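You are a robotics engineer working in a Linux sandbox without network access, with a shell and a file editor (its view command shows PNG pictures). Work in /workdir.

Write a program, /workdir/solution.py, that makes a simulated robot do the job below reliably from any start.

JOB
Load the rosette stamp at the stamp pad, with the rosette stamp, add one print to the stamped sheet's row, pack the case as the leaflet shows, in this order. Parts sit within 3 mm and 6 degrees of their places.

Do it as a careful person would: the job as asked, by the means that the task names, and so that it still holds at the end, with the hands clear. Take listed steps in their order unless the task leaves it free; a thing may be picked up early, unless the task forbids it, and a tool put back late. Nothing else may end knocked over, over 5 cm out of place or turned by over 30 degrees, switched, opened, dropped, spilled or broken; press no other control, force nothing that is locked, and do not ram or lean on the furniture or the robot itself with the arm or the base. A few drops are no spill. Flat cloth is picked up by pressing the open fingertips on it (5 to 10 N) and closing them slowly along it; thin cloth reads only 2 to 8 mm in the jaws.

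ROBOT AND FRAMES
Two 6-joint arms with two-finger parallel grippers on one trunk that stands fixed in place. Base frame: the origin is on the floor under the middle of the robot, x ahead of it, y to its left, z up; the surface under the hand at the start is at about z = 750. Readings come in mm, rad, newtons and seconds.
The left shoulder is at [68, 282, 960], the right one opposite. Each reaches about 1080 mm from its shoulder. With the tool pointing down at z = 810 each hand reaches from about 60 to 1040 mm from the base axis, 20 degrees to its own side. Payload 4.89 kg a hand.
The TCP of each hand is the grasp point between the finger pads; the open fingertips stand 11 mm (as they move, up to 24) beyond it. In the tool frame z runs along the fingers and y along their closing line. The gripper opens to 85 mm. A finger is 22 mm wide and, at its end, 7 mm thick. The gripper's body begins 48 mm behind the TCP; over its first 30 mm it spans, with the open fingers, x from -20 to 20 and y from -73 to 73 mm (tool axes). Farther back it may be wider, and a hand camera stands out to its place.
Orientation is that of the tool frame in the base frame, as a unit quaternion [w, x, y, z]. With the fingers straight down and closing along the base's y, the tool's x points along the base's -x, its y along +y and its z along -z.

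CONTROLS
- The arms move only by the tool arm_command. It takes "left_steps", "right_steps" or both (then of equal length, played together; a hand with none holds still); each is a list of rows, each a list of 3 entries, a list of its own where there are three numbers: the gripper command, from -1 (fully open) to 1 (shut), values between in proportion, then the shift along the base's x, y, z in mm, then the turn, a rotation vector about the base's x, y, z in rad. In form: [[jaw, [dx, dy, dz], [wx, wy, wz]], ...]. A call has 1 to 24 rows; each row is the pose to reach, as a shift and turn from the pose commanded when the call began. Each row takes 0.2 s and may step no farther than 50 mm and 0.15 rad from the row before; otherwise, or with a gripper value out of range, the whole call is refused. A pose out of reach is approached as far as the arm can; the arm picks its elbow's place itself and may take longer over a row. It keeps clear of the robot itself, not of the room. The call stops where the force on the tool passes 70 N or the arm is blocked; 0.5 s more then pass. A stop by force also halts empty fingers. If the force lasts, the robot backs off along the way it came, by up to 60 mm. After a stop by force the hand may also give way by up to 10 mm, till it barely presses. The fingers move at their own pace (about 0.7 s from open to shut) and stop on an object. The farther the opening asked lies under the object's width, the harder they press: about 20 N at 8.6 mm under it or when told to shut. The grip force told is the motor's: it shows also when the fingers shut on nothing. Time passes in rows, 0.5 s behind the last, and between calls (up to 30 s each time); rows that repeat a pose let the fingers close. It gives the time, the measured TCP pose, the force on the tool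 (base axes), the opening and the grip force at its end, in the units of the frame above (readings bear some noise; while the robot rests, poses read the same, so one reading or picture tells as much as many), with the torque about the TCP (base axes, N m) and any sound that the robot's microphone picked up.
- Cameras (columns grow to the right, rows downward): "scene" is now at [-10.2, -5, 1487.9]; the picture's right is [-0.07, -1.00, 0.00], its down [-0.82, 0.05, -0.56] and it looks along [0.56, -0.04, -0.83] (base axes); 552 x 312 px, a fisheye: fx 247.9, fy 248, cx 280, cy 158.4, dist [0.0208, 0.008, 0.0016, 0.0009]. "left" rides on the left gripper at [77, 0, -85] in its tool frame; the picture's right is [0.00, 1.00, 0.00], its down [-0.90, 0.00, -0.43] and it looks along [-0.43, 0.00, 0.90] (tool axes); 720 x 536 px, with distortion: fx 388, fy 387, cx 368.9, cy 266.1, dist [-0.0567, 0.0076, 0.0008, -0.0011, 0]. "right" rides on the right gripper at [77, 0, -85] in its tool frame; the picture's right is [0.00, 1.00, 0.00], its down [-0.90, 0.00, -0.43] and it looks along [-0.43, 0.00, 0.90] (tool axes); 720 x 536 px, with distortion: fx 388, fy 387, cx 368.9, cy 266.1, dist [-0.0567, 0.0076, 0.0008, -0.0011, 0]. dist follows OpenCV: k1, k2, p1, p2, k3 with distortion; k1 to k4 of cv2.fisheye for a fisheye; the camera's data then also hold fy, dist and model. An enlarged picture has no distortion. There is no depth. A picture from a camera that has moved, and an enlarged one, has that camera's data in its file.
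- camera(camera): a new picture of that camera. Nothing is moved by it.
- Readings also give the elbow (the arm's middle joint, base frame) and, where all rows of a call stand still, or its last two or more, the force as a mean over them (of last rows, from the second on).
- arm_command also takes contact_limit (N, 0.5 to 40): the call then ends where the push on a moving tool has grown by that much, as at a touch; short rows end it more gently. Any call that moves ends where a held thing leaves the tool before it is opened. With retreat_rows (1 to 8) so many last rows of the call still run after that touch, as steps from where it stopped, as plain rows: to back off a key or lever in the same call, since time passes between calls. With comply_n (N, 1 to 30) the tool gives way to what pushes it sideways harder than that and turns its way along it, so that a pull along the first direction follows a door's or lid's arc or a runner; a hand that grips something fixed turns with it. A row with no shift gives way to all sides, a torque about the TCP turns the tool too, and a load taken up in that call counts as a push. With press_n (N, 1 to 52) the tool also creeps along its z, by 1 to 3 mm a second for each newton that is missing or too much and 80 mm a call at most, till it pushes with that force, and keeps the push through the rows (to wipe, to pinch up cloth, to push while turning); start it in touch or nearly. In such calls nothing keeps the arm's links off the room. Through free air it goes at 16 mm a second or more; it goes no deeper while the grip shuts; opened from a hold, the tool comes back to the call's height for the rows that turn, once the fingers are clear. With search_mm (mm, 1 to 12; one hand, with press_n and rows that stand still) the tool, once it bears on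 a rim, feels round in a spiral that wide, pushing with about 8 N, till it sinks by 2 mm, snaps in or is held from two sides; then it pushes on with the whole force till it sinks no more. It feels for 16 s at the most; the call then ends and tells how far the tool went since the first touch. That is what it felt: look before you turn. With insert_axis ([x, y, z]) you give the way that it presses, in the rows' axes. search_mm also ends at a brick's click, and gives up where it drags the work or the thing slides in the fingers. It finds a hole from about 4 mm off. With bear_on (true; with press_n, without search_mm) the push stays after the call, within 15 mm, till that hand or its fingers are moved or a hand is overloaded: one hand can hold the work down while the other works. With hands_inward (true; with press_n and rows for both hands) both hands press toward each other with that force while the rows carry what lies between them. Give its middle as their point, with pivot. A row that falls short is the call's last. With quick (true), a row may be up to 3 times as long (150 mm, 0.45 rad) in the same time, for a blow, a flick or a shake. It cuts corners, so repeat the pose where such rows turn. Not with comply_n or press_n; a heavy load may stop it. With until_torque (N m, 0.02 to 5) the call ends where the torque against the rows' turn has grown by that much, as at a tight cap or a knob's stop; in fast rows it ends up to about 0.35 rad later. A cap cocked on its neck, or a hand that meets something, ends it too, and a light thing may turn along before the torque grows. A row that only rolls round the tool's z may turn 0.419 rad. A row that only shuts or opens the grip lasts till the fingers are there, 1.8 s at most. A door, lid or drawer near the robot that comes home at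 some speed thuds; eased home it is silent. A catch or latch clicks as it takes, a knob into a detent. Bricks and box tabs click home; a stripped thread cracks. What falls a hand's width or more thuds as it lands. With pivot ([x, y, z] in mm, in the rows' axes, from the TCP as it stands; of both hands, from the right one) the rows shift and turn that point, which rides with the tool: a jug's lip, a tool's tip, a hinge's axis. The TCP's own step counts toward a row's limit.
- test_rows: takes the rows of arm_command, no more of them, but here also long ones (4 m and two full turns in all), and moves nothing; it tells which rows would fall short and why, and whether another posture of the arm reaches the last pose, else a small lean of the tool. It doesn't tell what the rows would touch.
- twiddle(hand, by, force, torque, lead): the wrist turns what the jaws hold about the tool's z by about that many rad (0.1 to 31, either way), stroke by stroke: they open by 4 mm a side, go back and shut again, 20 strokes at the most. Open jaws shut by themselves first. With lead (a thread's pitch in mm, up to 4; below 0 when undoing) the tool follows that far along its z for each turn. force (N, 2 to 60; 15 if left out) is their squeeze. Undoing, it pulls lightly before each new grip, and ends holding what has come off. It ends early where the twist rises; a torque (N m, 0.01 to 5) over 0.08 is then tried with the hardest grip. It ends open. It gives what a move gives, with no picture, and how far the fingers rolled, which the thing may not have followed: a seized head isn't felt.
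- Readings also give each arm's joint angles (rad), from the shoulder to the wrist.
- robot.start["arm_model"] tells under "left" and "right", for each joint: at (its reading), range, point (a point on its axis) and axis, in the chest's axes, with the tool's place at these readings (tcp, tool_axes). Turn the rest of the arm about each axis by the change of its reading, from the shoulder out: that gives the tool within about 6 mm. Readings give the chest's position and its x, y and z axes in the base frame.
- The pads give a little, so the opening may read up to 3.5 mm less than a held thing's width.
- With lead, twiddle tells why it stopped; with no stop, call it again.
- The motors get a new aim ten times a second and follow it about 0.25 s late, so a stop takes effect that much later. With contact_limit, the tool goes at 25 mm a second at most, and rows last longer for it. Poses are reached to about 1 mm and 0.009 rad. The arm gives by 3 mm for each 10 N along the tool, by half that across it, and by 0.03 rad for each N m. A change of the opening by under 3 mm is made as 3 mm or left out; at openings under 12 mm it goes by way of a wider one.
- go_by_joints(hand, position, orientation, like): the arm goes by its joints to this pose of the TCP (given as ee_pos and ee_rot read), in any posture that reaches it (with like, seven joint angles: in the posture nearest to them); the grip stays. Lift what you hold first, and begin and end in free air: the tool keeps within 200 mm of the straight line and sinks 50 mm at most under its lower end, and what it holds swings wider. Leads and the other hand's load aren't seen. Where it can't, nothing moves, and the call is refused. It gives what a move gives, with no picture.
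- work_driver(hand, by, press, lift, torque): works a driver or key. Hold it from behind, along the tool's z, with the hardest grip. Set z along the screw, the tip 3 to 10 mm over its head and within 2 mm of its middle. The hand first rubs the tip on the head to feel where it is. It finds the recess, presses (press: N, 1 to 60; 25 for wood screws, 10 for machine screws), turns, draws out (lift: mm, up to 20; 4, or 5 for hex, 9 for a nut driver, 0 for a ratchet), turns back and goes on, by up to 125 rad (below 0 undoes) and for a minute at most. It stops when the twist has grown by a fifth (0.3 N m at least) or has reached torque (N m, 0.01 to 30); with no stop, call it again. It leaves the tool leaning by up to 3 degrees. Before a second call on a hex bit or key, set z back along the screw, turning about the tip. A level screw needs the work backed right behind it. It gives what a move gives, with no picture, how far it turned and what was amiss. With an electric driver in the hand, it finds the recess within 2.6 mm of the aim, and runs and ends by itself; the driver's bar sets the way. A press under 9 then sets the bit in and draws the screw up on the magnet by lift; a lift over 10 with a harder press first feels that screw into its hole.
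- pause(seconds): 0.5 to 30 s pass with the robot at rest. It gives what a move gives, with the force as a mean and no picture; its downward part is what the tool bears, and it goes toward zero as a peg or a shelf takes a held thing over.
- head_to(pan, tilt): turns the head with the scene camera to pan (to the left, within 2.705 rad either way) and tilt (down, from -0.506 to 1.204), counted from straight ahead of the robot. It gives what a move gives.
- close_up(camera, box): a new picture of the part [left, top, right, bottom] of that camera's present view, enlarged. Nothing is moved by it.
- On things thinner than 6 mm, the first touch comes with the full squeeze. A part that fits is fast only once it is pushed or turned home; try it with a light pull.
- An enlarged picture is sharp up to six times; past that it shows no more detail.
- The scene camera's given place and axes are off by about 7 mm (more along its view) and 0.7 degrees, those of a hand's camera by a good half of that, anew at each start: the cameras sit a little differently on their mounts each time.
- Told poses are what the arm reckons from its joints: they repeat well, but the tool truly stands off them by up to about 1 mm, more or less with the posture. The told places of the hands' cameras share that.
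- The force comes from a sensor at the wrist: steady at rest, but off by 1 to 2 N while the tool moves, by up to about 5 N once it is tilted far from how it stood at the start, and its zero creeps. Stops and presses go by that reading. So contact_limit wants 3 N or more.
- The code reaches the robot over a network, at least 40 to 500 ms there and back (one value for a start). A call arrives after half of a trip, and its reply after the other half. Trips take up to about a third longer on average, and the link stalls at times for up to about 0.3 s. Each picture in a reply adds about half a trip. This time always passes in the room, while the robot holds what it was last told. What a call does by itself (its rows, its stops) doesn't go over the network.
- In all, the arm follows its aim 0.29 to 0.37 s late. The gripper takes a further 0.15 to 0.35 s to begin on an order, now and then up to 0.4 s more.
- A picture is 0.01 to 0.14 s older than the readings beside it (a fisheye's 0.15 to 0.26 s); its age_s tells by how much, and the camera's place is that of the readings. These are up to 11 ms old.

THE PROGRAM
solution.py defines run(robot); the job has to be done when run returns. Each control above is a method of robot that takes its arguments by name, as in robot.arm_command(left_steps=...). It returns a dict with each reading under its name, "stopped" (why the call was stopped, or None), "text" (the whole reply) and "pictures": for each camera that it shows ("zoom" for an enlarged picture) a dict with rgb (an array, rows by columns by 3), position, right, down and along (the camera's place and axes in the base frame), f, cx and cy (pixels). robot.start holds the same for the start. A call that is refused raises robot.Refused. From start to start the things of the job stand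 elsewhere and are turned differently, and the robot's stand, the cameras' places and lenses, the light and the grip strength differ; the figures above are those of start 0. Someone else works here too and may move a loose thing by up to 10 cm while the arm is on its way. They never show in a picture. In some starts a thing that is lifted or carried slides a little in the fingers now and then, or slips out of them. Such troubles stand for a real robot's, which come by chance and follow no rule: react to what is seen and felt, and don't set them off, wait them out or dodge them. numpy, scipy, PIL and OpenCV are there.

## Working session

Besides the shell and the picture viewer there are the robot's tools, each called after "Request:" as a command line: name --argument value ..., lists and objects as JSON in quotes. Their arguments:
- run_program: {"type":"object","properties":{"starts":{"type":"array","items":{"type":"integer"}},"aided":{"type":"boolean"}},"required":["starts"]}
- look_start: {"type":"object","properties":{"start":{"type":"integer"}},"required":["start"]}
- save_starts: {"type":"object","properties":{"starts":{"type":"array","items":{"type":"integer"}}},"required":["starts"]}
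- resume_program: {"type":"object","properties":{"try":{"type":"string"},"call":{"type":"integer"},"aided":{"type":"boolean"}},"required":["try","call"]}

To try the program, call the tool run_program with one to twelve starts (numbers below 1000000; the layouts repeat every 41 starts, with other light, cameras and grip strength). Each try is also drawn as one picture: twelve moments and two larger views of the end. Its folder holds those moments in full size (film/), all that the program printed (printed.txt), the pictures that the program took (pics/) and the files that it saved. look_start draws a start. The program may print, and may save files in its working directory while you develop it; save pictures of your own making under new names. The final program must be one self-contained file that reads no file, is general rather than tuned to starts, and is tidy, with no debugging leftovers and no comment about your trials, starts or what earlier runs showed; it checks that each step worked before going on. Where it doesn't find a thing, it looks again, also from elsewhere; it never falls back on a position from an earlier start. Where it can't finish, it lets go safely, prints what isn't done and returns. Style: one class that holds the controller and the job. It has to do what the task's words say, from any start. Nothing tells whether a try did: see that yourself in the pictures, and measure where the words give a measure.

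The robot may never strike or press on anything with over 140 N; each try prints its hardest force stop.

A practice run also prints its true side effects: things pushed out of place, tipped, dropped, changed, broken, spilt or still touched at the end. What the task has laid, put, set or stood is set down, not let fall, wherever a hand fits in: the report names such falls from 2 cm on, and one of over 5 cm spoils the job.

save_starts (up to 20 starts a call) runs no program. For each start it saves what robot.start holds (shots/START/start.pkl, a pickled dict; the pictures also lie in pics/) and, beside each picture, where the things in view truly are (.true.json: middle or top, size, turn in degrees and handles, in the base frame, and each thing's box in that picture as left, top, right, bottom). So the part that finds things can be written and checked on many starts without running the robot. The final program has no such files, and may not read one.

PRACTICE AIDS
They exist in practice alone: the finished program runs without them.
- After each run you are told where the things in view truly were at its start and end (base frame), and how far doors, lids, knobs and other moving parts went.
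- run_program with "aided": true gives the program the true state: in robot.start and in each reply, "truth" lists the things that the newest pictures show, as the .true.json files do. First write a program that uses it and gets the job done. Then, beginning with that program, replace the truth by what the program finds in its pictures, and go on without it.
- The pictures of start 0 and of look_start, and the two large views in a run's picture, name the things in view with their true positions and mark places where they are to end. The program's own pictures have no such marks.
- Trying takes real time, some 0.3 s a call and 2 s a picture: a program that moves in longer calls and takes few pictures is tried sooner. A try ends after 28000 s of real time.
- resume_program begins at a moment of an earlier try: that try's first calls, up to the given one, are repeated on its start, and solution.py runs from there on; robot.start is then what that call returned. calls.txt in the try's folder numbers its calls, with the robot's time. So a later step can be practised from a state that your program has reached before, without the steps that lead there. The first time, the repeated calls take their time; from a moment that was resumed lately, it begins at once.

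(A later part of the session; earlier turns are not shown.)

```bash
cd /workdir && wc -l src/*.py && grep exam runs/023_start17/trace.txt | head -50
```

```text
tools/dev.py [run call [patchdict]] builds traced dev program (env G,S = abort limits; resume from an arm_command call). trace in runs/*/trace.txt
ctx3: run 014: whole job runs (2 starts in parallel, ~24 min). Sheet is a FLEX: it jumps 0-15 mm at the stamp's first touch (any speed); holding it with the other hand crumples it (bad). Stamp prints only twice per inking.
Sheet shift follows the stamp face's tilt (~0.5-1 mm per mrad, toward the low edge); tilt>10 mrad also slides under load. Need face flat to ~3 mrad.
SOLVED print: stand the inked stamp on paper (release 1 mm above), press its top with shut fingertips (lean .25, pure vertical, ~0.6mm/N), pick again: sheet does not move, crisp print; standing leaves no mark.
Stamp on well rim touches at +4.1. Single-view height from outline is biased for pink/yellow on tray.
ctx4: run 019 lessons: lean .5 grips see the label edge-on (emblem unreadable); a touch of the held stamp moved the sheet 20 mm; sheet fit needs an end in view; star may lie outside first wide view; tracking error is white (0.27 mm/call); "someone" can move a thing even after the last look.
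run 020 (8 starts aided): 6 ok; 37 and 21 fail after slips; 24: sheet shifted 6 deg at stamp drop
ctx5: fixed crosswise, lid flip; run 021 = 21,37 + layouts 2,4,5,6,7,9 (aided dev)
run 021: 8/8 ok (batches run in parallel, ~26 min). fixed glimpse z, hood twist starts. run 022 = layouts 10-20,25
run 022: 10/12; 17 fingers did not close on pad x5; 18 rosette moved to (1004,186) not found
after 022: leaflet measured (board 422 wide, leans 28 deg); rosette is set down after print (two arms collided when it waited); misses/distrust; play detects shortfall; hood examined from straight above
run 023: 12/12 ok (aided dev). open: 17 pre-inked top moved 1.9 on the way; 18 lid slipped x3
  147 src/a_geometry.py
  198 src/b_models.py
  230 src/c_pictures.py
  215 src/d_controller.py
  190 src/e_finding.py
  159 src/f_handling.py
  187 src/g_job.py
 1326 total
#13 t30 exam hood True [779.9 -129.8 750.5 | 87.7 t0.0] 0.89 true [781.0, -130.0] 750.0 -92.0 t0
#26 t63 exam sheet True [821.6 108.9 750.8 | -90.5 t0.0] 1.00 
#33 t73 exam rosette True [908.8 262.8 751.1 | 64.0 t0.0] 1.00 true [909.0, 263.0] 750.0 -116.0 t0
#37 t80 exam star True [786.4 246.9 750.4 | -20.0 t0.0] 1.00 true [786.0, 247.0] 750.0 -164.0 t0
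#43 t91 exam lid True [882.2 399.7 752.5 | -59.8 t0.0] 0.98 true [882.0, 400.0] 752.0 -60.0 t0
#58 t124 exam pad True [883.0 400.1 750.2 | -59.9 t0.0] 0.97 true [883.0, 400.0] 750.0 -60.0 t0
#71 t155 exam rosette True [909.1 262.8 750.9 | 64.0 t0.0] 1.00 true [909.0, 263.0] 750.0 -116.0 t0
#103 t212 exam rosette True [956.1 123.6 751.1 | 59.8 t0.0] 0.99 true [957.0, 124.0] 750.0 -120.0 t0
#122 t250 exam pad True [599.0 245.9 750.1 | -10.9 t0.0] 1.00 true [599.0, 246.0] 750.0 -11.0 t0
#136 t281 exam pad True [589.3 -85.9 756.0 | -79.8 t0.0] 0.98 true [590.0, -86.0] 756.0 -80.0 t0
#138 t286 exam lid True [587.0 141.5 750.6 | -10.9 t0.0] 1.00 true [587.0, 142.0] 750.0 -11.0 t0
#152 t316 exam lid True [588.3 -86.5 758.1 | -79.8 t0.0] 1.00 true [588.0, -86.0] 758.0 -80.0 t0
#154 t320 exam rosette True [567.7 50.9 750.2 | -10.6 t0.0] 1.00 true [568.0, 51.0] 750.0 170.0 t0
#168 t348 exam rosette True [623.1 -154.5 756.5 | -79.5 t0.0] 1.00 true [623.0, -154.0] 756.0 101.0 t0
#170 t352 exam star True [786.6 247.0 749.8 | -20.0 t0.0] 1.00 true [786.0, 247.0] 750.0 -164.0 t0
#184 t379 exam star True [629.3 -186.6 755.5 | -78.5 t0.0] 1.00 true [629.0, -186.0] 756.0 138.0 t0
#189 t392 exam heart True [921.3 -70.5 755.5 | -59.0 t0.0] 0.98 true [923.0, -72.0] 754.0 -59.0 t0
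#209 t431 exam heart True [634.1 -218.4 757.7 | -80.5 t0.0] 1.00 true [635.0, -219.0] 756.0 -80.0 t0
#211 t436 exam sun True [920.6 -118.1 755.7 | -5.0 t0.0] 1.00 true [922.0, -119.0] 754.0 -95.0 t0
#225 t462 exam sun True [641.4 -250.2 757.3 | 10.4 t0.0] 0.97 true [642.0, -251.0] 756.0 -80.0 t0
#227 t466 exam moon True [926.1 -159.1 755.6 | -66.0 t0.0] 0.98 true [927.0, -160.0] 754.0 -66.0 t0
#241 t495 exam moon True [583.6 -161.1 757.6 | -79.1 t0.0] 1.00 true [584.0, -161.0] 756.0 -78.0 t0
#243 t500 exam flower False guess [697.5 -499.5 750.0 | 0.0 t0.0] 0 true [881.0, -76.0] 754.0 -59.0 t0
#247 t506 exam flower False guess [817.5 -519.0 750.0 | 0.0 t0.0] 0 true [881.0, -76.0] 754.0 -59.0 t0
#249 t509 exam flower False guess [678.0 -759.0 750.0 | 0.0 t0.0] 0 true [881.0, -76.0] 754.0 -59.0 t0
#251 t514 exam flower False guess [891.0 -327.0 750.0 | 0.0 t0.0] 0 true [881.0, -76.0] 754.0 -59.0 t0
#255 t521 exam flower False guess [772.5 -277.5 750.0 | 0.0 t0.0] 0 true [881.0, -76.0] 754.0 -59.0 t0
#257 t526 exam flower False guess [720.0 -24.0 750.0 | 0.0 t0.0] 0 true [881.0, -76.0] 754.0 -59.0 t0
#259 t530 exam flower False guess [820.5 -453.0 750.0 | 0.0 t0.0] 0 true [881.0, -76.0] 754.0 -59.0 t0
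#263 t538 exam flower False guess [774.0 -278.5 750.0 | 0.0 t0.0] 0 true [881.0, -76.0] 754.0 -59.0 t0
#265 t542 exam flower True [879.8 -75.4 755.5 | 13.0 t0.0] 1.00 true [881.0, -76.0] 754.0 -59.0 t0
#279 t570 exam flower True [589.2 -193.8 756.8 | -79.4 t0.0] 0.98 true [590.0, -194.0] 756.0 -151.0 t0
#281 t574 exam arrow True [880.0 -161.7 755.7 | -76.0 t0.0] 1.00 true [881.0, -162.0] 754.0 -76.0 t0
#295 t604 exam arrow True [595.7 -226.5 757.2 | -78.4 t0.0] 1.00 true [596.0, -227.0] 756.0 -79.0 t0
#297 t608 exam case True [601.5 -151.6 750.1 | -79.4 t0.0] 1.00 true [602.0, -152.0] 750.0 -79.0 t0
#307 t619 exam hood True [780.0 -129.8 750.6 | 87.7 t0.0] 0.90 true [781.0, -130.0] 750.0 -92.0 t0
#321 t645 exam hood True [602.0 -152.3 756.8 | 100.3 t0.0] 0.92 true [603.0, -153.0] 756.0 -80.0 t0
```

```bash
cd /workdir && cat src/a_geometry.py src/b_models.py
```

```text
"""Ink the rosette stamp, add a print to the sheet's row and pack the stamp case.

Lengths are in mm and angles in rad. A pose is a 4 x 4 matrix. The frame of a thing lies under
its middle, with x along its length and z up. Things are found by their colours in the hand
cameras' pictures and then measured by fitting their shapes to the edges seen there.
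"""
from contextlib import suppress
from functools import lru_cache
from itertools import chain, cycle, product
from types import SimpleNamespace as Record

import cv2
import numpy as np
from scipy.ndimage import gaussian_filter1d
from scipy.spatial import ConvexHull
from scipy.spatial.transform import Rotation


# ---------------------------------------------------------------- poses and shapes

def pose(x=0.0, y=0.0, z=0.0, yaw=0.0, pitch=0.0, roll=0.0):
    matrix = np.eye(4)
    matrix[:3, :3] = Rotation.from_euler("ZYX", [yaw, pitch, roll]).as_matrix()
    matrix[:3, 3] = x, y, z
    return matrix


def offset(vector):
    """The pose of a shift and a rotation vector, given as six numbers."""
    matrix = pose(*vector[:3])
    matrix[:3, :3] = Rotation.from_rotvec(vector[3:]).as_matrix()
    return matrix


def inverse(matrix):
    return np.linalg.inv(matrix)


def transform(matrix, points):
    return np.asarray(points, float) @ matrix[:3, :3].T + matrix[:3, 3]


def raised(matrix, height):
    return pose(z=height) @ matrix


def heading(matrix):
    return np.arctan2(matrix[1, 0], matrix[0, 0])


def tilt(matrix):
    return np.arccos(np.clip(matrix[2, 2], -1, 1))


def wrap(angle, period=2 * np.pi):
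    return (angle + period / 2) % period - period / 2


def apart(first, second):
    """The level distance of two poses."""
    return np.linalg.norm(first[:2, 3] - second[:2, 3])


def levelled(matrix, z):
    return pose(*matrix[:2, 3], z, heading(matrix))


def turns(count):
    return np.arange(count) * 2 * np.pi / count


def polar(radii):
    """Points at even angles round the origin, the first on the y axis."""
    angle = turns(len(radii))
    return np.c_[-np.sin(angle), np.cos(angle)] * np.array(radii)[:, None]


def circle(radius, x=0.0, y=0.0, count=40):
    return polar([radius] * count) + [x, y]


def rectangle(length, width, x=0.0, y=0.0):
    return np.array([[-1, -1], [1, -1], [1, 1], [-1, 1]]) * [length / 2, width / 2] + [x, y]


def level(outline, z):
    return np.c_[outline, np.full(len(outline), float(z))]


def solid(*points):
    """A convex part: its corners, its triangles and its bounding planes."""
    hull = ConvexHull(np.vstack(points))
    return Record(corners=hull.points[hull.vertices], triangles=hull.points[hull.simplices],
                  planes=np.unique(hull.equations.round(3), axis=0))


def prism(outline, bottom, top):
    return solid(level(outline, bottom), level(outline, top))


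def turned(*profile):
    """A convex part turned about z from (radius, height) pairs."""
    return solid(*(level(circle(radius), z) for radius, z in profile))


def pierces(part, eye, points, margin, end=1.0):
    """Whether the sight lines from eye to the points (or on to `end` times as far) meet the part."""
    normals = part.planes[:, :3]
    room = margin - part.planes[:, 3] - normals @ eye
    rate = (points - eye) @ normals.T
    share = room / np.where(np.abs(rate) < 1e-9, 1e-9, rate)
    enter = np.where(rate < 0, share, 0).max(axis=1)
    leave = np.where(rate >= 0, share, end).min(axis=1)
    return enter < np.minimum(leave, end)


def surface(parts, spacing):
    """The corners of some parts, and points spread over their faces."""
    points = []
    for triangle in np.vstack([part.triangles for part in parts]):
        steps = int(np.linalg.norm(np.ptp(triangle, axis=0)) / spacing) + 1
        shares = [(a, b, steps - a - b) for a in range(steps + 1) for b in range(steps + 1 - a)]
        points.extend(np.array(shares) / steps @ triangle)
    kept = np.unique(np.round(np.array(points) / spacing), axis=0, return_index=True)[1]
    return np.vstack([np.array(points)[kept]] + [part.corners for part in parts])


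def clearance(points, obstacles):
    """How far the points keep from the obstacles, given as (shape, pose); 20 if farther."""
    least = 20.0
    for model, where in obstacles:
        local = transform(inverse(where), points)
        near = local[np.all((local > model.corners.min(axis=0) - least) & (local < model.corners.max(axis=0) + least), axis=1)]
        for part in model.parts if len(near) else ():
            least = min(least, (near @ part.planes[:, :3].T + part.planes[:, 3]).max(axis=1).min())
    return least


def along(loop, spacing):
    """Points spread evenly round a closed line, and the line's direction at each."""
    sides = np.roll(loop, -1, axis=0) - loop
    lengths = np.linalg.norm(sides, axis=1)
    ends = np.cumsum(lengths)
    runs = np.arange(spacing / 2, ends[-1], spacing)
    side = np.searchsorted(ends, runs)
    directions = sides[side] / lengths[side, None]
    return loop[side] + directions * (runs - ends[side] + lengths[side])[:, None], directions


# ---------------------------------------------------------------- the robot

DESK = 750.0
SIDE = {"left": 1, "right": -1}
SHOULDER = np.array([60.0, 420.0, 960.0])
WRIST_BEHIND, WRIST_ASIDE, WRIST_LINK = 242.0, 133.0, 100.0
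EASY_STRETCH, FULL_STRETCH, WRIST_ROLL = 785.0, 810.0, 2.85
CAMERA_PLACE, SIGHT = np.array([[77.0, 0.0, -85.0], [-0.26, 0.0, 0.966]])
JAWS = 85.0
DOWNWARD = pose(pitch=np.pi)
TRAVEL_HEIGHT = DESK + 125
RESTS = {"left": (380.0, 450.0, 1050.0), "right": (330.0, -660.0, 1050.0)}
GIVE = 0.5


def hand_pose(x, y, z, yaw=0.0, lean=0.0):
    """Fingers down, the camera behind them as seen along yaw, the fingertips leaning ahead."""
    return pose(x, y, z, yaw, -lean) @ DOWNWARD


def fingertip(opening):
    """How far the fingertips stand beyond the TCP."""
    return np.sqrt(57.5 ** 2 - (opening / 2 - 5.5) ** 2) - 33


def gripper(opening):
    """The fingers, their linkage and the body, in the tool's frame."""
    tip, half = fingertip(opening), opening / 2
    parts = [prism(rectangle(44, 100), -85, -48)]
    for side in (-1, 1):
        parts.append(prism(rectangle(22, 7.5, y=side * (half + 3.75)), tip - 38, tip))
        parts.append(solid(level(rectangle(15, 9, y=side * (half + 8)), tip - 1),
                           level(rectangle(15, 20, y=side * (half + 12)), tip - 40)))
        parts.append(solid(level(rectangle(30, 26, y=side * (half + 13)), tip - 38),
                           level(rectangle(40, 30 + half / 2, y=side * (28 + 0.45 * half)), -60)))
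    return parts


@lru_cache
def hand_points(opening):
    """Points on the gripper and its camera, in the tool's frame."""
    body, *fingers = gripper(opening)
    return np.vstack([surface(fingers, 4), surface([body, prism(rectangle(70, 80, x=65), -115, -78)], 10)])


def posture(hand, tool):
    """The arm's bearing, its stretch from shoulder to wrist and the wrist's roll at a tool pose."""
    wrist = tool[:3, 3] - WRIST_BEHIND * tool[:3, 2] - SHOULDER * [1, SIDE[hand], 1]
    aside = np.arcsin(min(1.0, WRIST_ASIDE / np.linalg.norm(wrist[:2])))
    bearing = np.arctan2(wrist[1], wrist[0]) + SIDE[hand] * aside
    link = np.cross(tool[:3, 2], [-np.sin(bearing), np.cos(bearing), 0])
    link /= np.linalg.norm(link)
    span = wrist - WRIST_LINK * link
    stretch = np.hypot(span[:2] @ [np.cos(bearing), np.sin(bearing)], span[2])
    return bearing, stretch, np.arctan2(-link @ tool[:3, 1], -link @ tool[:3, 0])


# ---------------------------------------------------------------- the things

FLOOR, DECK, BAY, WELL = 5.6, 13.0, -68.0, 14.2
WELLS = {name: (5.6 + 33.0 * (k % 4), 20.0 if k < 4 else -20.0)
         for k, name in enumerate(["rosette", "star", "heart", "sun", "moon", "flower", "arrow"])}
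STAMP_HEIGHT, LABEL, PRINT = 27.0, 4.7, 9.0
FELT, HOOD_ROOF = 11.5, 34.3
TOP = pose(z=STAMP_HEIGHT)

DESK_COLOUR, WOOD, PURPLE, WHITE = (51, 40, 29), (140, 111, 72), (85, 68, 125), (172, 175, 168)
COLOURS = {"rosette": (124, 97, 136), "star": (124, 97, 136), "heart": (135, 81, 101), "sun": (135, 113, 46),
           "moon": (65, 98, 134), "flower": (135, 81, 42), "arrow": (130, 50, 51),
           "leaf": (90, 118, 53), "tick": (62, 110, 73), "drop": (64, 111, 122)}
BRIGHTER, DARKER, ANY = np.full(3, 0.58), np.full(3, -0.58), np.zeros(3)
BLUER, WARMER, GREYER = np.array([[-0.3, -0.35, 0.9], [0.8, 0.5, 0.0], [0.3, 0.5, 0.8]])


def mark(outline, z, step, window=None):
    """A printed edge: the colour step into it, and the window, at the deck's height, in which it shows."""
    return Record(loop=level(outline, z), step=step, window=window)


def shape(bodies, spacing, sketch=(), marks=(), parts=None, **handling):
    """A thing: the bodies that give its outline (convex parts, and the colour step into them), the spacing
    of its edge points, its sketch from above, its solid parts and, if it is handled, its grips and width."""
    parts = parts or [part for body, _ in bodies for part in body]
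    corners = np.vstack([part.corners for part in parts])
    return Record(bodies=bodies, spacing=spacing, sketch=sketch, marks=marks, parts=parts, corners=corners,
                  skin=surface(parts, 10) if handling else None, height=corners[:, 2].max(),
                  radius=np.linalg.norm(corners[:, :2], axis=1).max(), **handling)


def pinch(width, x, z, yaw, lean=0.0):
    """The tool's pose in a thing's frame with the fingertips at x and their lowest corner at z."""
    return hand_pose(x, 0, z + 11 * abs(np.sin(lean)), yaw, lean) @ pose(z=-fingertip(width))


def case_shape():
    parts = [prism(rectangle(256, 92), 0, FLOOR), prism(rectangle(144, 82, 51), FLOOR, DECK),
             prism(rectangle(8, 82, -119), FLOOR, DECK)]
    parts += [prism(rectangle(27, 8.5, x, y), FLOOR, DECK) for x, y in rectangle(67, 73.5, BAY)]
    bay = rectangle(84, 58, BAY)
    marks = [mark(bay, FLOOR + 0.2, BLUER, rectangle(92, 63, BAY))]
    sketch = [(rectangle(256, 92), WOOD), (bay, PURPLE)]
    for name, (x, y) in WELLS.items():
        sketch.append((circle(WELL, x, y), np.multiply(COLOURS[name], 0.7)))
        if name != "rosette":
            marks += [mark(circle(radius, x, y), FLOOR + 0.2, step, circle(WELL - 1.5, x, y))
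                      for radius, step in ((10.97, DARKER), (9.57, BRIGHTER))]
    outline = [parts[0], prism(rectangle(171, 82, 37.5), FLOOR, DECK), prism(rectangle(35, 82, -105.5), FLOOR, DECK)]
    return shape([(outline, WARMER)], 2.5, sketch, marks, parts)


def pad_shape():
    rims = [level(np.vstack([circle(radius, x, y, 16) for x, y in rectangle(80, 54)]), z)
            for radius, z in ((2.4, 0.4), (3, 1), (3, 12.3), (2.4, 12.9))]
    parts = [solid(*rims), prism(rectangle(83.4, 4.8, y=27.6), 10, 14.2)]
    felt = rectangle(81.25, 52.9, y=-1.3)
    grips = [pinch(60, 0, 3.5, yaw, lean) for yaw in turns(2) for lean in (0, 0.25, -0.25, 0.5, -0.5)]
    return shape([(parts, BLUER)], 1.5, [(rectangle(86, 60), PURPLE), (felt, (35, 32, 60))],
                 [mark(felt, 12.6, DARKER, rectangle(90, 60, y=-7))], width=60, grips=grips)


def lid_shape():
    """The lid has no back wall; it is gripped at an end, where its skirt stands out past the pad."""
    parts = [prism(rectangle(91.1, 57, y=-3.05), 11.5, 12.6), prism(rectangle(91.1, 1.5, y=-30.8), 8.8, 12.6)]
    skirt = np.array([[31.5, 0], [31.5, 12.6], [-31.5, 12.6], [-31.5, 8.8], [-23.2, 0]])
    for x in (-44.8, 44.8):
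        parts.append(solid(*(np.c_[np.full(len(skirt), x + half), skirt] for half in (-0.75, 0.75))))
    grips = [pose(yaw=end) @ pinch(63, 40.5 + 11 * np.cos(lean), 7, yaw, lean * np.cos(yaw))
             for end in turns(2) for yaw in turns(2) for lean in (0, 0.25, 0.45)]
    return shape([(parts, BRIGHTER)], 1.5, [(rectangle(91, 57, y=-3), WHITE)], width=63, grips=grips)


def hood_shape():
    shell = [prism(rectangle(252.5, 89.1), 8, HOOD_ROOF)]
    knob = [turned((7.9, HOOD_ROOF), (7.9, 43)), turned((7.9, 41.7), (11, 43.7), (11, 53.6), (8.8, 56))]
    sketch = [(rectangle(254, 90), (71, 68, 67)), (circle(11), WOOD)]
    grips = [pinch(22, 0, 38, np.pi / 2 + yaw, lean) for yaw in turns(2) for lean in (0, 0.2, -0.2)]
    parts = [prism(rectangle(254, 90), 0, HOOD_ROOF)] + knob
    return shape([(shell, GREYER), (knob, WARMER)], 2.0, sketch, parts=parts, width=22, grips=grips)


def emblem(name):
    """A stamp's emblem as layers of (outlines, inked), in units of its radius."""
    def discs(radius, ring, count):
        return [circle(radius, x, y) for x, y in polar([ring] * count)]

    if name == "rosette":
        wave = 0.935 + 0.045 * np.cos(14 * turns(168))
        return [([polar(wave + 0.06)], 1), ([polar(wave - 0.06)], 0), (discs(0.063, 0.72, 16), 1),
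                (discs(0.165, 0.325, 6) + [circle(0.08)], 0.6), (discs(0.135, 0.325, 6), 0)]
    t = turns(60)
    heart = 0.038 * np.c_[16 * np.sin(t) ** 3, 2.5 + np.cos(np.outer(t, [1, 2, 3, 4])) @ [13, -5, -2, -1]]
    ray = level(rectangle(0.09, 0.27, y=0.615), 0)
    arrow = np.array([[0, 0.68], [-0.5, 0], [-0.19, 0], [-0.19, -0.68], [0.19, -0.68], [0.19, 0], [0.5, 0]])
    figures = {"star": [([polar([0.75, 0.31] * 5)], 1)], "heart": [([heart], 1)], "arrow": [([arrow], 1)],
               "sun": [([circle(0.32)] + [transform(pose(yaw=yaw), ray)[:, :2] for yaw in turns(12)], 1)],
               "moon": [([circle(0.62)], 1), ([circle(0.52, 0.3, 0.15)], 0)], "flower": [(discs(0.23, 0.43, 5), 1)]}
    return [([circle(1)], 1), ([circle(0.872)], 0)] + figures[name]


def stamp_shape():
    parts = [turned((13, 3.3), (13.5, 3.8), (13.5, 8), (13.1, 8.4)), turned((6.8, 8), (6.7, 25.5), (5.7, STAMP_HEIGHT))]
    grips = [pinch(13.3, 0, 11, yaw, lean) for yaw in turns(24) for lean in (0, 0.25, -0.25, 0.5, -0.5)]
    return shape([(parts, ANY)], 1.0, width=13.3, grips=grips)


def label_shape(name):
    """The dark ring round a stamp's emblem, in the frame of the stamp's top."""
    marks = [mark(LABEL * outlines[0], 0, DARKER if inked else BRIGHTER) for outlines, inked in emblem(name)[:2]]
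    return shape([], 0.4, marks=marks, parts=[turned((LABEL, -1), (LABEL, 0))])


def sheet_shape():
    return shape([([prism(rectangle(210, 297), 0, 0.1)], BRIGHTER)], 3.0, [(rectangle(210, 297), WHITE)])


def leaflet_shape():
    """A board that leans back on a stand; its frame lies under the middle of its foot."""
    face = [(x, y, z) for x in (-211, 211) for y, z in ((0, 0), (0.6, 0), (148, 274), (148.6, 274))]
    return shape([([solid(face)], BRIGHTER)], 4.0, parts=[solid(face, level(rectangle(422, 190, y=95), 0))])


SHAPES = {"case": case_shape(), "pad": pad_shape(), "lid": lid_shape(), "hood": hood_shape(),
          "sheet": sheet_shape(), "leaflet": leaflet_shape(), **dict.fromkeys(COLOURS, stamp_shape())}
LABELS = {name: label_shape(name) for name in WELLS}
PLAIN_RING = LABELS["star"]
TABLE = shape([([prism(rectangle(3000, 3000), DESK - 30, DESK)], ANY)], 3.0)

# The parts of the desk in which a search for each thing begins.
ZONES = {"case": (550, -240), "hood": (700, -240), "sheet": (750, 10), "lid": (800, 280), "pad": (800, 280),
         **{name: (730, 180) if name in ("rosette", "star") else (810, -240) for name in COLOURS}}

# The leaflet's order: each part's place in the case, and how often its look repeats in a turn.
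LID_ON_PAD = pose(0, -1.4, 2)
PLACES = {"pad": pose(BAY, 0, FLOOR), "lid": pose(BAY, 0, FLOOR) @ LID_ON_PAD,
          **{name: pose(x, y, FLOOR) for name, (x, y) in WELLS.items()}, "hood": pose(z=FLOOR)}
FOLDS = {**dict.fromkeys(PLACES, 1), "rosette": 2, "star": 5, "sun": 12, "flower": 5, "hood": 2}
```

```bash
cd /workdir && cat src/c_pictures.py
```

```text
# ---------------------------------------------------------------- pictures

def corrected(view, optics):
    """A view whose camera is shifted, turned and given another focal length by seven numbers."""
    return Record(**{**vars(view), "camera": view.told @ offset(optics[:6]), "focal": view.told_focal * (1 + optics[6])})


def project(view, points):
    """The pixels at which points of the base frame show."""
    local = transform(inverse(view.camera), points)
    x, y = (local[..., k] / np.maximum(local[..., 2], 5.0) for k in (0, 1))
    k1, k2, p1, p2, k3 = view.distortion
    r2 = x * x + y * y
    radial = 1 + r2 * (k1 + r2 * (k2 + r2 * k3))
    bent = np.stack([x * radial + 2 * p1 * x * y + p2 * (r2 + 2 * x * x),
                     y * radial + 2 * p2 * x * y + p1 * (r2 + 2 * y * y)], axis=-1)
    return bent * view.focal + view.centre


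def sample(image, pixels):
    pixels = np.clip(pixels, -100, 10000).astype(np.float32)
    return cv2.remap(image, pixels[..., 0], pixels[..., 1], cv2.INTER_LINEAR)


def tones(rgb):
    """Log brightness and two log colour ratios, of which shadows change little but the first."""
    red, green, blue = np.moveaxis(np.log(np.asarray(rgb, np.float32) + 3), -1, 0)
    return np.stack([(red + green + blue) / 3, red - green, blue - green], axis=-1)


def rectify(view, plane, half, grain):
    """The picture laid on a square of a plane's x and y, and where it shows that plane."""
    steps = np.arange(-round(half / grain), round(half / grain) + 1) * grain
    x, y = np.meshgrid(steps, steps)
    pixels = project(view, transform(plane, np.dstack([x, y, 0 * x])))
    shrink = grain * view.focal[0] / np.linalg.norm(view.camera[:3, 3] - plane[:3, 3])
    image = cv2.GaussianBlur(view.rgb, (0, 0), max(0.3, 0.4 * shrink))
    return sample(image, pixels), sample(view.clear, pixels) > 0.99


def peaks(score, count, spacing):
    """The highest separate peaks of a square map, as (score, cells from its middle, index)."""
    score, middle, found = score.copy(), (len(score) - 1) / 2, []
    for _ in range(count):
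        row, column = np.unravel_index(np.argmax(score), score.shape)
        found.append((score[row, column], np.array([column - middle, row - middle]), (row, column)))
        cv2.circle(score, (int(column), int(row)), int(spacing), -1.0, -1)
    return found


def match(image, pattern, mask, angles):
    """For each place of a square pattern in the image, its best correlation when turned by the angles, and that angle."""
    middle = (len(pattern) - 1) // 2
    best, best_angle = -1.0, 0.0
    for angle in angles:
        turn = cv2.getRotationMatrix2D((middle, middle), -np.degrees(angle), 1.0)
        template, counted = (cv2.warpAffine(layer, turn, mask.shape, borderMode=cv2.BORDER_REPLICATE)
                             for layer in (pattern, mask))
        score = cv2.matchTemplate(image, template, cv2.TM_CCOEFF_NORMED, mask=(counted > 0.5).astype(np.uint8))
        score[~(np.abs(score) <= 1)] = 0
        best, best_angle = np.maximum(best, score), np.where(score > best, angle, best_angle)
    return best, best_angle


def painted(layers, half, grain, ground):
    """A square picture of layers of (outlines, colour) on a plain ground."""
    middle = round(half / grain)
    side = 2 * middle + 1
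    fine = np.full((4 * side, 4 * side, np.size(ground)), ground, np.float32)
    for outlines, colour in layers:
        for outline in outlines:
            corners = np.round(((outline / grain + middle) * 4 + 1.5) * 16).astype(np.int32)
            cv2.fillPoly(fine, [corners], np.ravel(colour).astype(float).tolist(), cv2.LINE_8, 4)
    return cv2.resize(fine, (side, side), interpolation=cv2.INTER_AREA)


def label_places(view, plane, radius):
    """Poses on a plane, within a radius of its origin, at which a label's ring shows, the nearest first."""
    grain = 0.2
    brightness = tones(rectify(view, plane, radius + 5.4, grain)[0])[..., 0]
    lines = cv2.morphologyEx(brightness, cv2.MORPH_BLACKHAT, cv2.getStructuringElement(cv2.MORPH_ELLIPSE, (7, 7)))
    ring = painted([([circle(LABEL)], 1), ([circle(0.872 * LABEL)], 0)], 5.4, grain, 0)
    mask = painted([([circle(5.4)], 1), ([circle(3.3)], 0)], 5.4, grain, 0)
    score = match(cv2.GaussianBlur(lines, (0, 0), 1.2), cv2.GaussianBlur(ring, (0, 0), 1.2), mask, [0.0])[0]
    places = [cells * grain for value, cells, _ in peaks(score, 3, 8 / grain) if value > 0.4]
    return [plane @ pose(*place) for place in sorted(places, key=np.linalg.norm)]


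def read_emblem(view, label, name):
    """How well a stamp's emblem matches the picture at a label, and the label's pose turned the least to suit it."""
    def details(image):
        return cv2.GaussianBlur(image, (0, 0), 1.2) - cv2.GaussianBlur(image, (0, 0), 4.0)

    grain, half = LABEL / 40, 180 // FOLDS[name]
    darkness = -tones(rectify(view, label, 1.3 * LABEL, grain)[0])[..., 0]
    pattern, disc = (painted(layers, 1.2, 1 / 40, 0) for layers in (emblem(name), [([circle(1)], 1)]))
    score, angle = match(details(darkness), details(pattern), disc, np.radians(np.arange(-half, half)))
    best, cells, index = peaks(score, 1, 1)[0]
    return best, label @ pose(*(cells * grain), 0, angle[index])


def likeness(image, colour):
    """For each pixel, how near its hue is to a colour's, from 0 to 1."""
    return np.exp(-np.sum((tones(image) - tones(colour))[..., 1:] ** 2, axis=-1) / 0.06)


def sketch_places(view, model, middle, radius):
    """Poses near the middle at which the picture resembles a thing's sketch, the best first."""
    grain, balance = 3.0, np.float32([1, 2, 2])
    image, shown = rectify(view, pose(*middle[:2], DESK + 0.6 * model.height), radius + model.radius + 3 * grain, grain)
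    if not shown.any():
        return []
    image = tones(image) * balance
    image[~shown] = np.median(image[shown], axis=0)
    layers = [([outline], colour) for outline, colour in model.sketch]
    pattern = tones(painted(layers, model.radius + 3 * grain, grain, DESK_COLOUR)) * balance
    mask = cv2.dilate(painted([([model.sketch[0][0]], 1)], model.radius + 3 * grain, grain, 0), np.ones((7, 7)))
    score, angle = match(image, pattern, mask, turns(72))
    return [pose(*(middle[:2] + cells * grain), DESK, angle[index])
            for value, cells, index in peaks(score, 2, 12) if value > 0.2]


def colour_places(view, colour, middle, radius, height=14):
    """Poses near the middle at which the picture has a stamp-sized patch of a colour, the best first."""
    grain = 1.5
    image, shown = rectify(view, pose(*middle[:2], DESK + height), radius, grain)
    inner, outer = (painted([([circle(size)], 1)], 30, grain, 0) for size in (12, 28))
    outer -= painted([([circle(20)], 1)], 30, grain, 0)
    score = cv2.filter2D(likeness(image, colour) * shown, -1, inner / inner.sum() - 1.5 * outer / outer.sum())
    return [pose(*(middle[:2] + cells * grain), DESK) for value, cells, _ in peaks(score, 6, 14) if value > 0.15]


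def model_edges(view, model, where, screens):
    """The points of a thing's outline and marks that should show, their directions and colour steps."""
    eye = transform(inverse(where), view.camera[:3, 3])
    groups = []
    for parts, step in model.bodies:
        for part in parts:
            pixels = project(view, transform(where, part.corners)).astype(np.float32)
            points, directions = along(part.corners[cv2.convexHull(pixels, False, True, False)[:, 0]], model.spacing)
            outward = np.cross(points - eye, directions)
            beside = points + 0.15 * outward / np.linalg.norm(outward, axis=1, keepdims=True)
            shown = ~np.any([pierces(other, eye, beside, 0.0, end=9.0) for other in parts], axis=0)
            groups.append((points[shown], directions[shown], np.tile(step, (shown.sum(), 1))))
    for printed in model.marks:
        points, directions = along(printed.loop, 0.7 * model.spacing)
        shown = np.ones(len(points), bool)
        if printed.window is not None:
            at_deck = points + (eye - points) * (DECK - points[:, 2:]) / (eye[2] - points[:, 2:])
            window = printed.window.astype(np.float32)
            shown = np.array([cv2.pointPolygonTest(window, tuple(point[:2]), False) > 0 for point in at_deck])
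        groups.append((points[shown], directions[shown], np.tile(printed.step, (shown.sum(), 1))))
    points, directions, steps = (np.vstack(column) for column in zip(*groups))
    shown = sample(view.clear, project(view, transform(where, points))[None])[0] > 0.99
    for screen, place in screens:
        local = inverse(place) @ where
        for part in screen.parts:
            shown &= ~pierces(part, transform(local, eye), transform(local, points), 0.3)
    return points[shown], directions[shown], steps[shown]


def seen_edges(view, model, where, screens, reach):
    """For each model edge point, the likeliest edge of the picture within reach of it."""
    points, directions, steps = model_edges(view, model, where, screens)
    if len(points) < 12:
        return None
    pixels = project(view, transform(where, points))
    tangents = project(view, transform(where, points + 0.1 * directions)) - pixels
    tangents /= np.linalg.norm(tangents, axis=1, keepdims=True)
    inward = np.c_[tangents[:, 1], -tangents[:, 0]]
    scale = view.focal[0] / np.linalg.norm(view.camera[:3, 3] - where[:3, 3])
    span = max(reach * scale, 2.0)
    places = np.linspace(-1.5, 1.5, 49) * span
    blur = max(0.7, span / 8)
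    image = cv2.GaussianBlur(view.rgb, (0, 0), 0.7 * blur)
    across = pixels[:, None] + places[:, None] * inward[:, None]
    profile = sum(sample(image, across + k * 2 * blur * tangents[:, None]) for k in (-1, 0, 1)) / 3
    cell = places[1] - places[0]
    slope = gaussian_filter1d(profile, 0.7 * blur / cell, axis=1, order=1) * blur / cell
    strength = np.where(steps.any(axis=1)[:, None], np.einsum("nsk,nk->ns", slope, steps),
                        np.linalg.norm(slope, axis=2))
    before, here, after = strength[:, :-2], strength[:, 1:-1], strength[:, 2:]
    merit = np.where((here >= before) & (here > after), here, 0) * np.exp(-(places[1:-1] / span) ** 2)
    best = np.arange(len(points)), merit.argmax(axis=1)
    shift = 0.5 * (before - after)[best] / np.minimum((before - 2 * here + after)[best], -1e-6)
    found = pixels + (places[1:-1][best[1]] + cell * np.clip(shift, -1, 1))[:, None] * inward
    contrast = merit[best] / (profile.mean(axis=(1, 2)) + 15)
    return Record(view=view, points=points, directions=directions, found=found, inward=inward, scale=scale,
                  weight=np.clip(contrast / 0.03 - 0.3, 0, 1))


def misfit(edges, view, where):
    """How far, in mm, the edges seen lie from those of the thing at a pose."""
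    return np.sum((project(view, transform(where, edges.points)) - edges.found) * edges.inward, axis=1) / edges.scale


def solve(errors, weight, start, spread, tolerance):
    """Robust least squares over parameters that are expected within their spread of zero."""
    values = np.array(start, float)
    free = np.flatnonzero(spread)
    for _ in range(5):
        error = errors(values)
        slopes = np.array([errors(values + 0.01 * spread * (np.arange(len(values)) == k)) - error
                           for k in free]).T / 0.01
        trust = weight / (1 + (error / tolerance) ** 2) ** 2 / (3 * tolerance) ** 2
        normal = slopes.T @ (slopes * trust[:, None]) + np.eye(len(free))
        values[free] -= spread[free] * np.linalg.solve(normal, slopes.T @ (trust * error) + values[free] / spread[free])
    return values


def fit_shape(view, model, guess, spread, scopes, screens=(), frame=None):
    """Fit a shape to the edges within ever smaller scopes of it. It may shift and turn in the frame (else its
    own) by about the spread. Gives its pose and the share of its edges that the picture bears out,
    which counts as none if only those that run one way are."""
    frame = guess if frame is None else frame
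    inner = inverse(frame) @ guess
    values, edges = np.zeros(6), None
    for scope in scopes:
        edges = seen_edges(view, model, frame @ offset(values) @ inner, screens, scope)
        if edges is None:
            return guess, 0.0
        values = solve(lambda v: misfit(edges, view, frame @ offset(v) @ inner), edges.weight,
                       values, spread, max(scope / 2, 0.7 / edges.scale))
    where = frame @ offset(values) @ inner
    borne_out = edges.weight * (np.abs(misfit(edges, view, where)) < max(0.4, 1.0 / edges.scale))
    expected, crosswise = (np.linalg.eigvalsh(edges.directions.T * share @ edges.directions)[1]
                           for share in (1.0, borne_out))
    return where, np.mean(borne_out) if crosswise > min(4, 0.3 * expected - 1) else 0.0
```

```bash
cd /workdir && cat src/d_controller.py
```

```text
# ---------------------------------------------------------------- the controller and the job

# How far a fit expects a thing to be shifted along and turned about x, y and z.
STANDING = np.array([5, 5, 0.7, 0.002, 0.002, 0.1])
ASKEW = np.array([5, 5, 5, 0.1, 0.1, 0.1])
ROUGHLY = np.array([15, 15, 15, 0.01, 0.01, 0.3])
IN_JAWS = np.array([2, 1, 2, 0.01, 0.05, 0.02])
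SHIFTED = np.array([5, 5, 10, 0, 0, 0])
TIPPED = np.array([0, 0, 0, 0.1, 0.1, 0])
GOOD_FIT = {**dict.fromkeys(SHAPES, 0.65), "hood": 0.5}
OVERVIEW = 390
PAPER_GAP = 1.2
TRIES = 5


class Setback(Exception):
    """A step has not worked, and may be tried again."""


class StampJob:
    """Controls both arms and their cameras, and does the job."""

    def __init__(self, robot):
        self.robot = robot
        self.state = dict(robot.start)
        self.jaws = dict.fromkeys(SIDE, JAWS)
        self.held = dict.fromkeys(SIDE)
        self.optics = {hand: np.zeros(7) for hand in SIDE}
        self.lens = {hand: self.as_view(hand, robot.start["pictures"][hand]) for hand in SIDE}
        self.resting = dict.fromkeys(SIDE, False)
        self.at = {}
        self.packed = set()
        self.misses = []
        self.print_place = None
        self.pressed = False
        self.steps_done = 0

    # ------------------------------------------------------------ moving

    def tool(self, hand):
        w, x, y, z = self.state[f"{hand}_ee_rot"]
        matrix = pose(*self.state[f"{hand}_ee_pos"])
        matrix[:3, :3] = Rotation.from_quat([x, y, z, w]).as_matrix()
        return matrix

    def opening(self, hand):
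        return self.state[f"{hand}_opening"]

    def lift_force(self, hand):
        return self.state[f"{hand}_ft_force"][2]

    def play(self, hand, poses, **options):
        """Send poses as rows; false if the arm was stopped on the way or fell short."""
        origin = self.tool(hand)
        jaw = 1 - 2 * self.jaws[hand] / JAWS
        for first in range(0, len(poses), 24):
            part = poses[first:first + 24]
            rows = [[jaw, (step[:3, 3] - origin[:3, 3]).tolist(),
                     Rotation.from_matrix(step[:3, :3] @ origin[:3, :3].T).as_rotvec().tolist()] for step in part]
            self.state.update(self.robot.arm_command(**{f"{hand}_steps": rows}, **options))
            self.check_holds()
            if self.state["stopped"] or np.linalg.norm((self.tool(hand) - part[-1])[:3, 3]) > 12:
                return False
            origin = part[-1]
        return True

    def check_holds(self):
        """Notice when a held thing has left the fingers."""
        for hand, load in self.held.items():
            if load and self.opening(hand) < load.model.width - 4:
                self.held[hand] = None
                self.at[load.name] = levelled(self.tool(hand) @ load.pose, DESK)
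                raise Setback(f"the {load.name} slipped out of the fingers")

    def line(self, hand, start, end, stride):
        """Poses on a straight line, turning the way round that the wrist allows."""
        def numbers(tool):
            yaw, pitch, roll = Rotation.from_matrix((tool @ DOWNWARD)[:3, :3]).as_euler("ZYX")
            bearing = posture(hand, tool)[0]
            return np.r_[tool[:3, 3], bearing + wrap(yaw - bearing), pitch, roll]

        first = numbers(start)
        change = numbers(end) - first
        count = int(max(np.linalg.norm(change[:3]) / stride, np.linalg.norm(change[3:]) / 0.11)) + 1
        return [pose(*(first + change * (k + 1) / count)) @ DOWNWARD for k in range(count)]

    def path(self, hand, waypoints, stride):
        poses = [self.tool(hand)]
        for waypoint in waypoints:
            poses += self.line(hand, poses[-1], waypoint, stride)
        return poses[1:]

    def move(self, hand, *waypoints, stride=40.0):
        """Move through free air."""
        self.play(hand, self.path(hand, waypoints, stride))
        if self.state["stopped"]:
            raise Setback(f"the {hand} arm was stopped: {self.state['stopped']}")

    def feel(self, hand, *waypoints, stride, limit):
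        """Move until the tool touches something; true if it did not get to the end."""
        return not self.play(hand, self.path(hand, waypoints, stride), contact_limit=limit)

    def set_jaws(self, hand, opening):
        self.jaws[hand] = opening
        self.play(hand, [self.tool(hand)])

    def travel(self, hand, target, height=TRAVEL_HEIGHT):
        """Go to a pose at no less than a height on the way, with the other hand out of the way."""
        self.rest("left" if hand == "right" else "right")
        self.resting[hand] = False
        self.cross(hand, target, height)

    def cross(self, hand, target, height):
        up, over = (raised(end, max(0.0, height - end[2, 3])) for end in (self.tool(hand), target))
        self.move(hand, up, up, over, over, target, stride=30.0 if self.held[hand] else 45.0)

    def rest(self, hand):
        if not self.resting[hand]:
            self.jaws[hand] = JAWS
            self.cross(hand, hand_pose(*RESTS[hand]), TRAVEL_HEIGHT)
            self.resting[hand] = True

    # ------------------------------------------------------------ looking

    def as_view(self, hand, picture):
        """A picture with its camera, and a mask of the part that the gripper leaves clear."""
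        tool = self.tool(hand)
        told = pose(*transform(tool, CAMERA_PLACE))
        axes = np.array([picture[axis] for axis in ("right", "down", "along")]).T
        told[:3, :3] = Rotation.from_matrix(axes).as_matrix()
        view = corrected(Record(rgb=picture["rgb"].astype(np.float32), tool=tool, told=told,
                                told_focal=np.array([picture["f"], picture.get("fy", picture["f"])]),
                                centre=np.array([picture["cx"], picture["cy"]]),
                                distortion=picture.get("dist", np.zeros(5))), self.optics[hand])
        view.clear = np.zeros(view.rgb.shape[:2], np.float32)
        view.clear[4:-4, 4:-4] = 1
        for part in gripper(self.opening(hand)):
            hull = cv2.convexHull(np.clip(project(view, transform(tool, part.corners)), -9000, 9000).astype(np.int32))
            cv2.fillConvexPoly(view.clear, hull, 0)
            cv2.polylines(view.clear, [hull], True, 0, int(view.focal[0] / 55))
        return view

    def look(self, hand):
        self.state.update(self.robot.camera(camera=hand))
        return self.as_view(hand, self.state["pictures"][hand])

    def look_close(self, hand, point, radius):
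        """An enlarged picture of what lies within a radius of a point."""
        lens = corrected(self.lens[hand], self.optics[hand])
        lens.camera = self.tool(hand) @ inverse(lens.tool) @ lens.camera
        size = np.array(lens.rgb.shape[1::-1])
        reach = radius * lens.focal[1] / np.linalg.norm(point - lens.camera[:3, 3])
        half = size / size[1] * np.clip(reach, 44, size[1] / 2)
        middle = np.clip(project(lens, point), half, size - half)
        self.state.update(self.robot.close_up(camera=hand, box=[int(k) for k in np.r_[middle - half, middle + half]]))
        return self.as_view(hand, self.state["pictures"]["zoom"])

    def look_at(self, hand, name, where):
        """A picture of a thing, enlarged unless the thing is big."""
        model = SHAPES[name]
        if model.radius > 100:
            return self.look(hand)
        return self.look_close(hand, transform(where, [0, 0, model.height / 2]), max(model.radius + 8, 34))

    def face(self, hand, point, distance, turn=0.0, lean=-0.1):
        """Bring the camera over a point, tipped toward the shoulder as far as reach and room demand."""
        bearing = posture(hand, hand_pose(*point))[0]
        tool = hand_pose(0, 0, 0, bearing + turn, lean)
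        tool[:3, 3] = -tool[:3, :3] @ (distance * SIGHT + CAMERA_PLACE)
        for tip in np.arange(0, 1.0, 0.05):
            target = pose(*point, bearing, -tip) @ pose(yaw=-bearing) @ tool
            room = clearance(transform(target, hand_points(JAWS)), self.obstacles(None))
            if posture(hand, target)[1] < EASY_STRETCH and room > 15:
                break
        self.travel(hand, target)

    def others(self, name):
        """All things but one, standing or held, as (shape, pose)."""
        things = [(SHAPES[other], where) for other, where in self.at.items() if other != name]
        return things + [(load.model, self.tool(hand) @ load.pose)
                         for hand, load in self.held.items() if load and load.name != name]

    def fit(self, view, name, guess, spread, reach, frame=None):
        """Fit a thing's shape to a picture in which other things hide parts of it. The case counts as
        a little lower, so that what barely stands out of it is not taken as hidden."""
        screens = [(model, raised(where, -2.0 * (model is SHAPES["case"]))) for model, where in self.others(name)
                   if model is not SHAPES[name] or apart(where, guess) > 20]
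        return fit_shape(view, SHAPES[name], guess, spread, np.geomspace(reach, 0.6, 5), screens, frame)

    def calibrate(self, hand):
        """Work out how a hand's camera sits on its mount, from views of the case from several sides."""
        self.glimpse(hand, "case")
        case, views = levelled(self.at["case"], DESK), []
        for turn, lean in ((-1.1, 0.0), (0.0, 0.45), (1.1, 0.0)):
            self.face(hand, case[:3, 3], 240, turn, lean)
            views.append(self.look(hand))

        def errors(values):
            return np.concatenate([misfit(seen, corrected(seen.view, values[:7]), case @ offset(values[7:]))
                                   for seen in edges])

        values, spread = np.zeros(13), np.array([5, 5, 7, 0.01, 0.01, 0.01, 0.01, 10, 10, 0.3, 0, 0, 0.05])
        for scope in np.geomspace(10, 1.2, 7):
            edges = [seen_edges(corrected(view, values[:7]), SHAPES["case"], case @ offset(values[7:]),
                                self.others("case"), scope) for view in views]
            if None in edges:
                raise Setback("the case is out of sight")
            weight = np.concatenate([seen.weight for seen in edges])
            values = solve(errors, weight, values, spread, scope / 2)
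        borne_out = weight * (np.abs(errors(values)) < 0.6)
        if min(map(np.mean, np.split(borne_out, np.cumsum([len(seen.weight) for seen in edges[:-1]])))) < 0.7:
            raise Setback("the views of the case do not agree")
        self.optics[hand], self.at["case"] = values[:7], case @ offset(values[7:])
```

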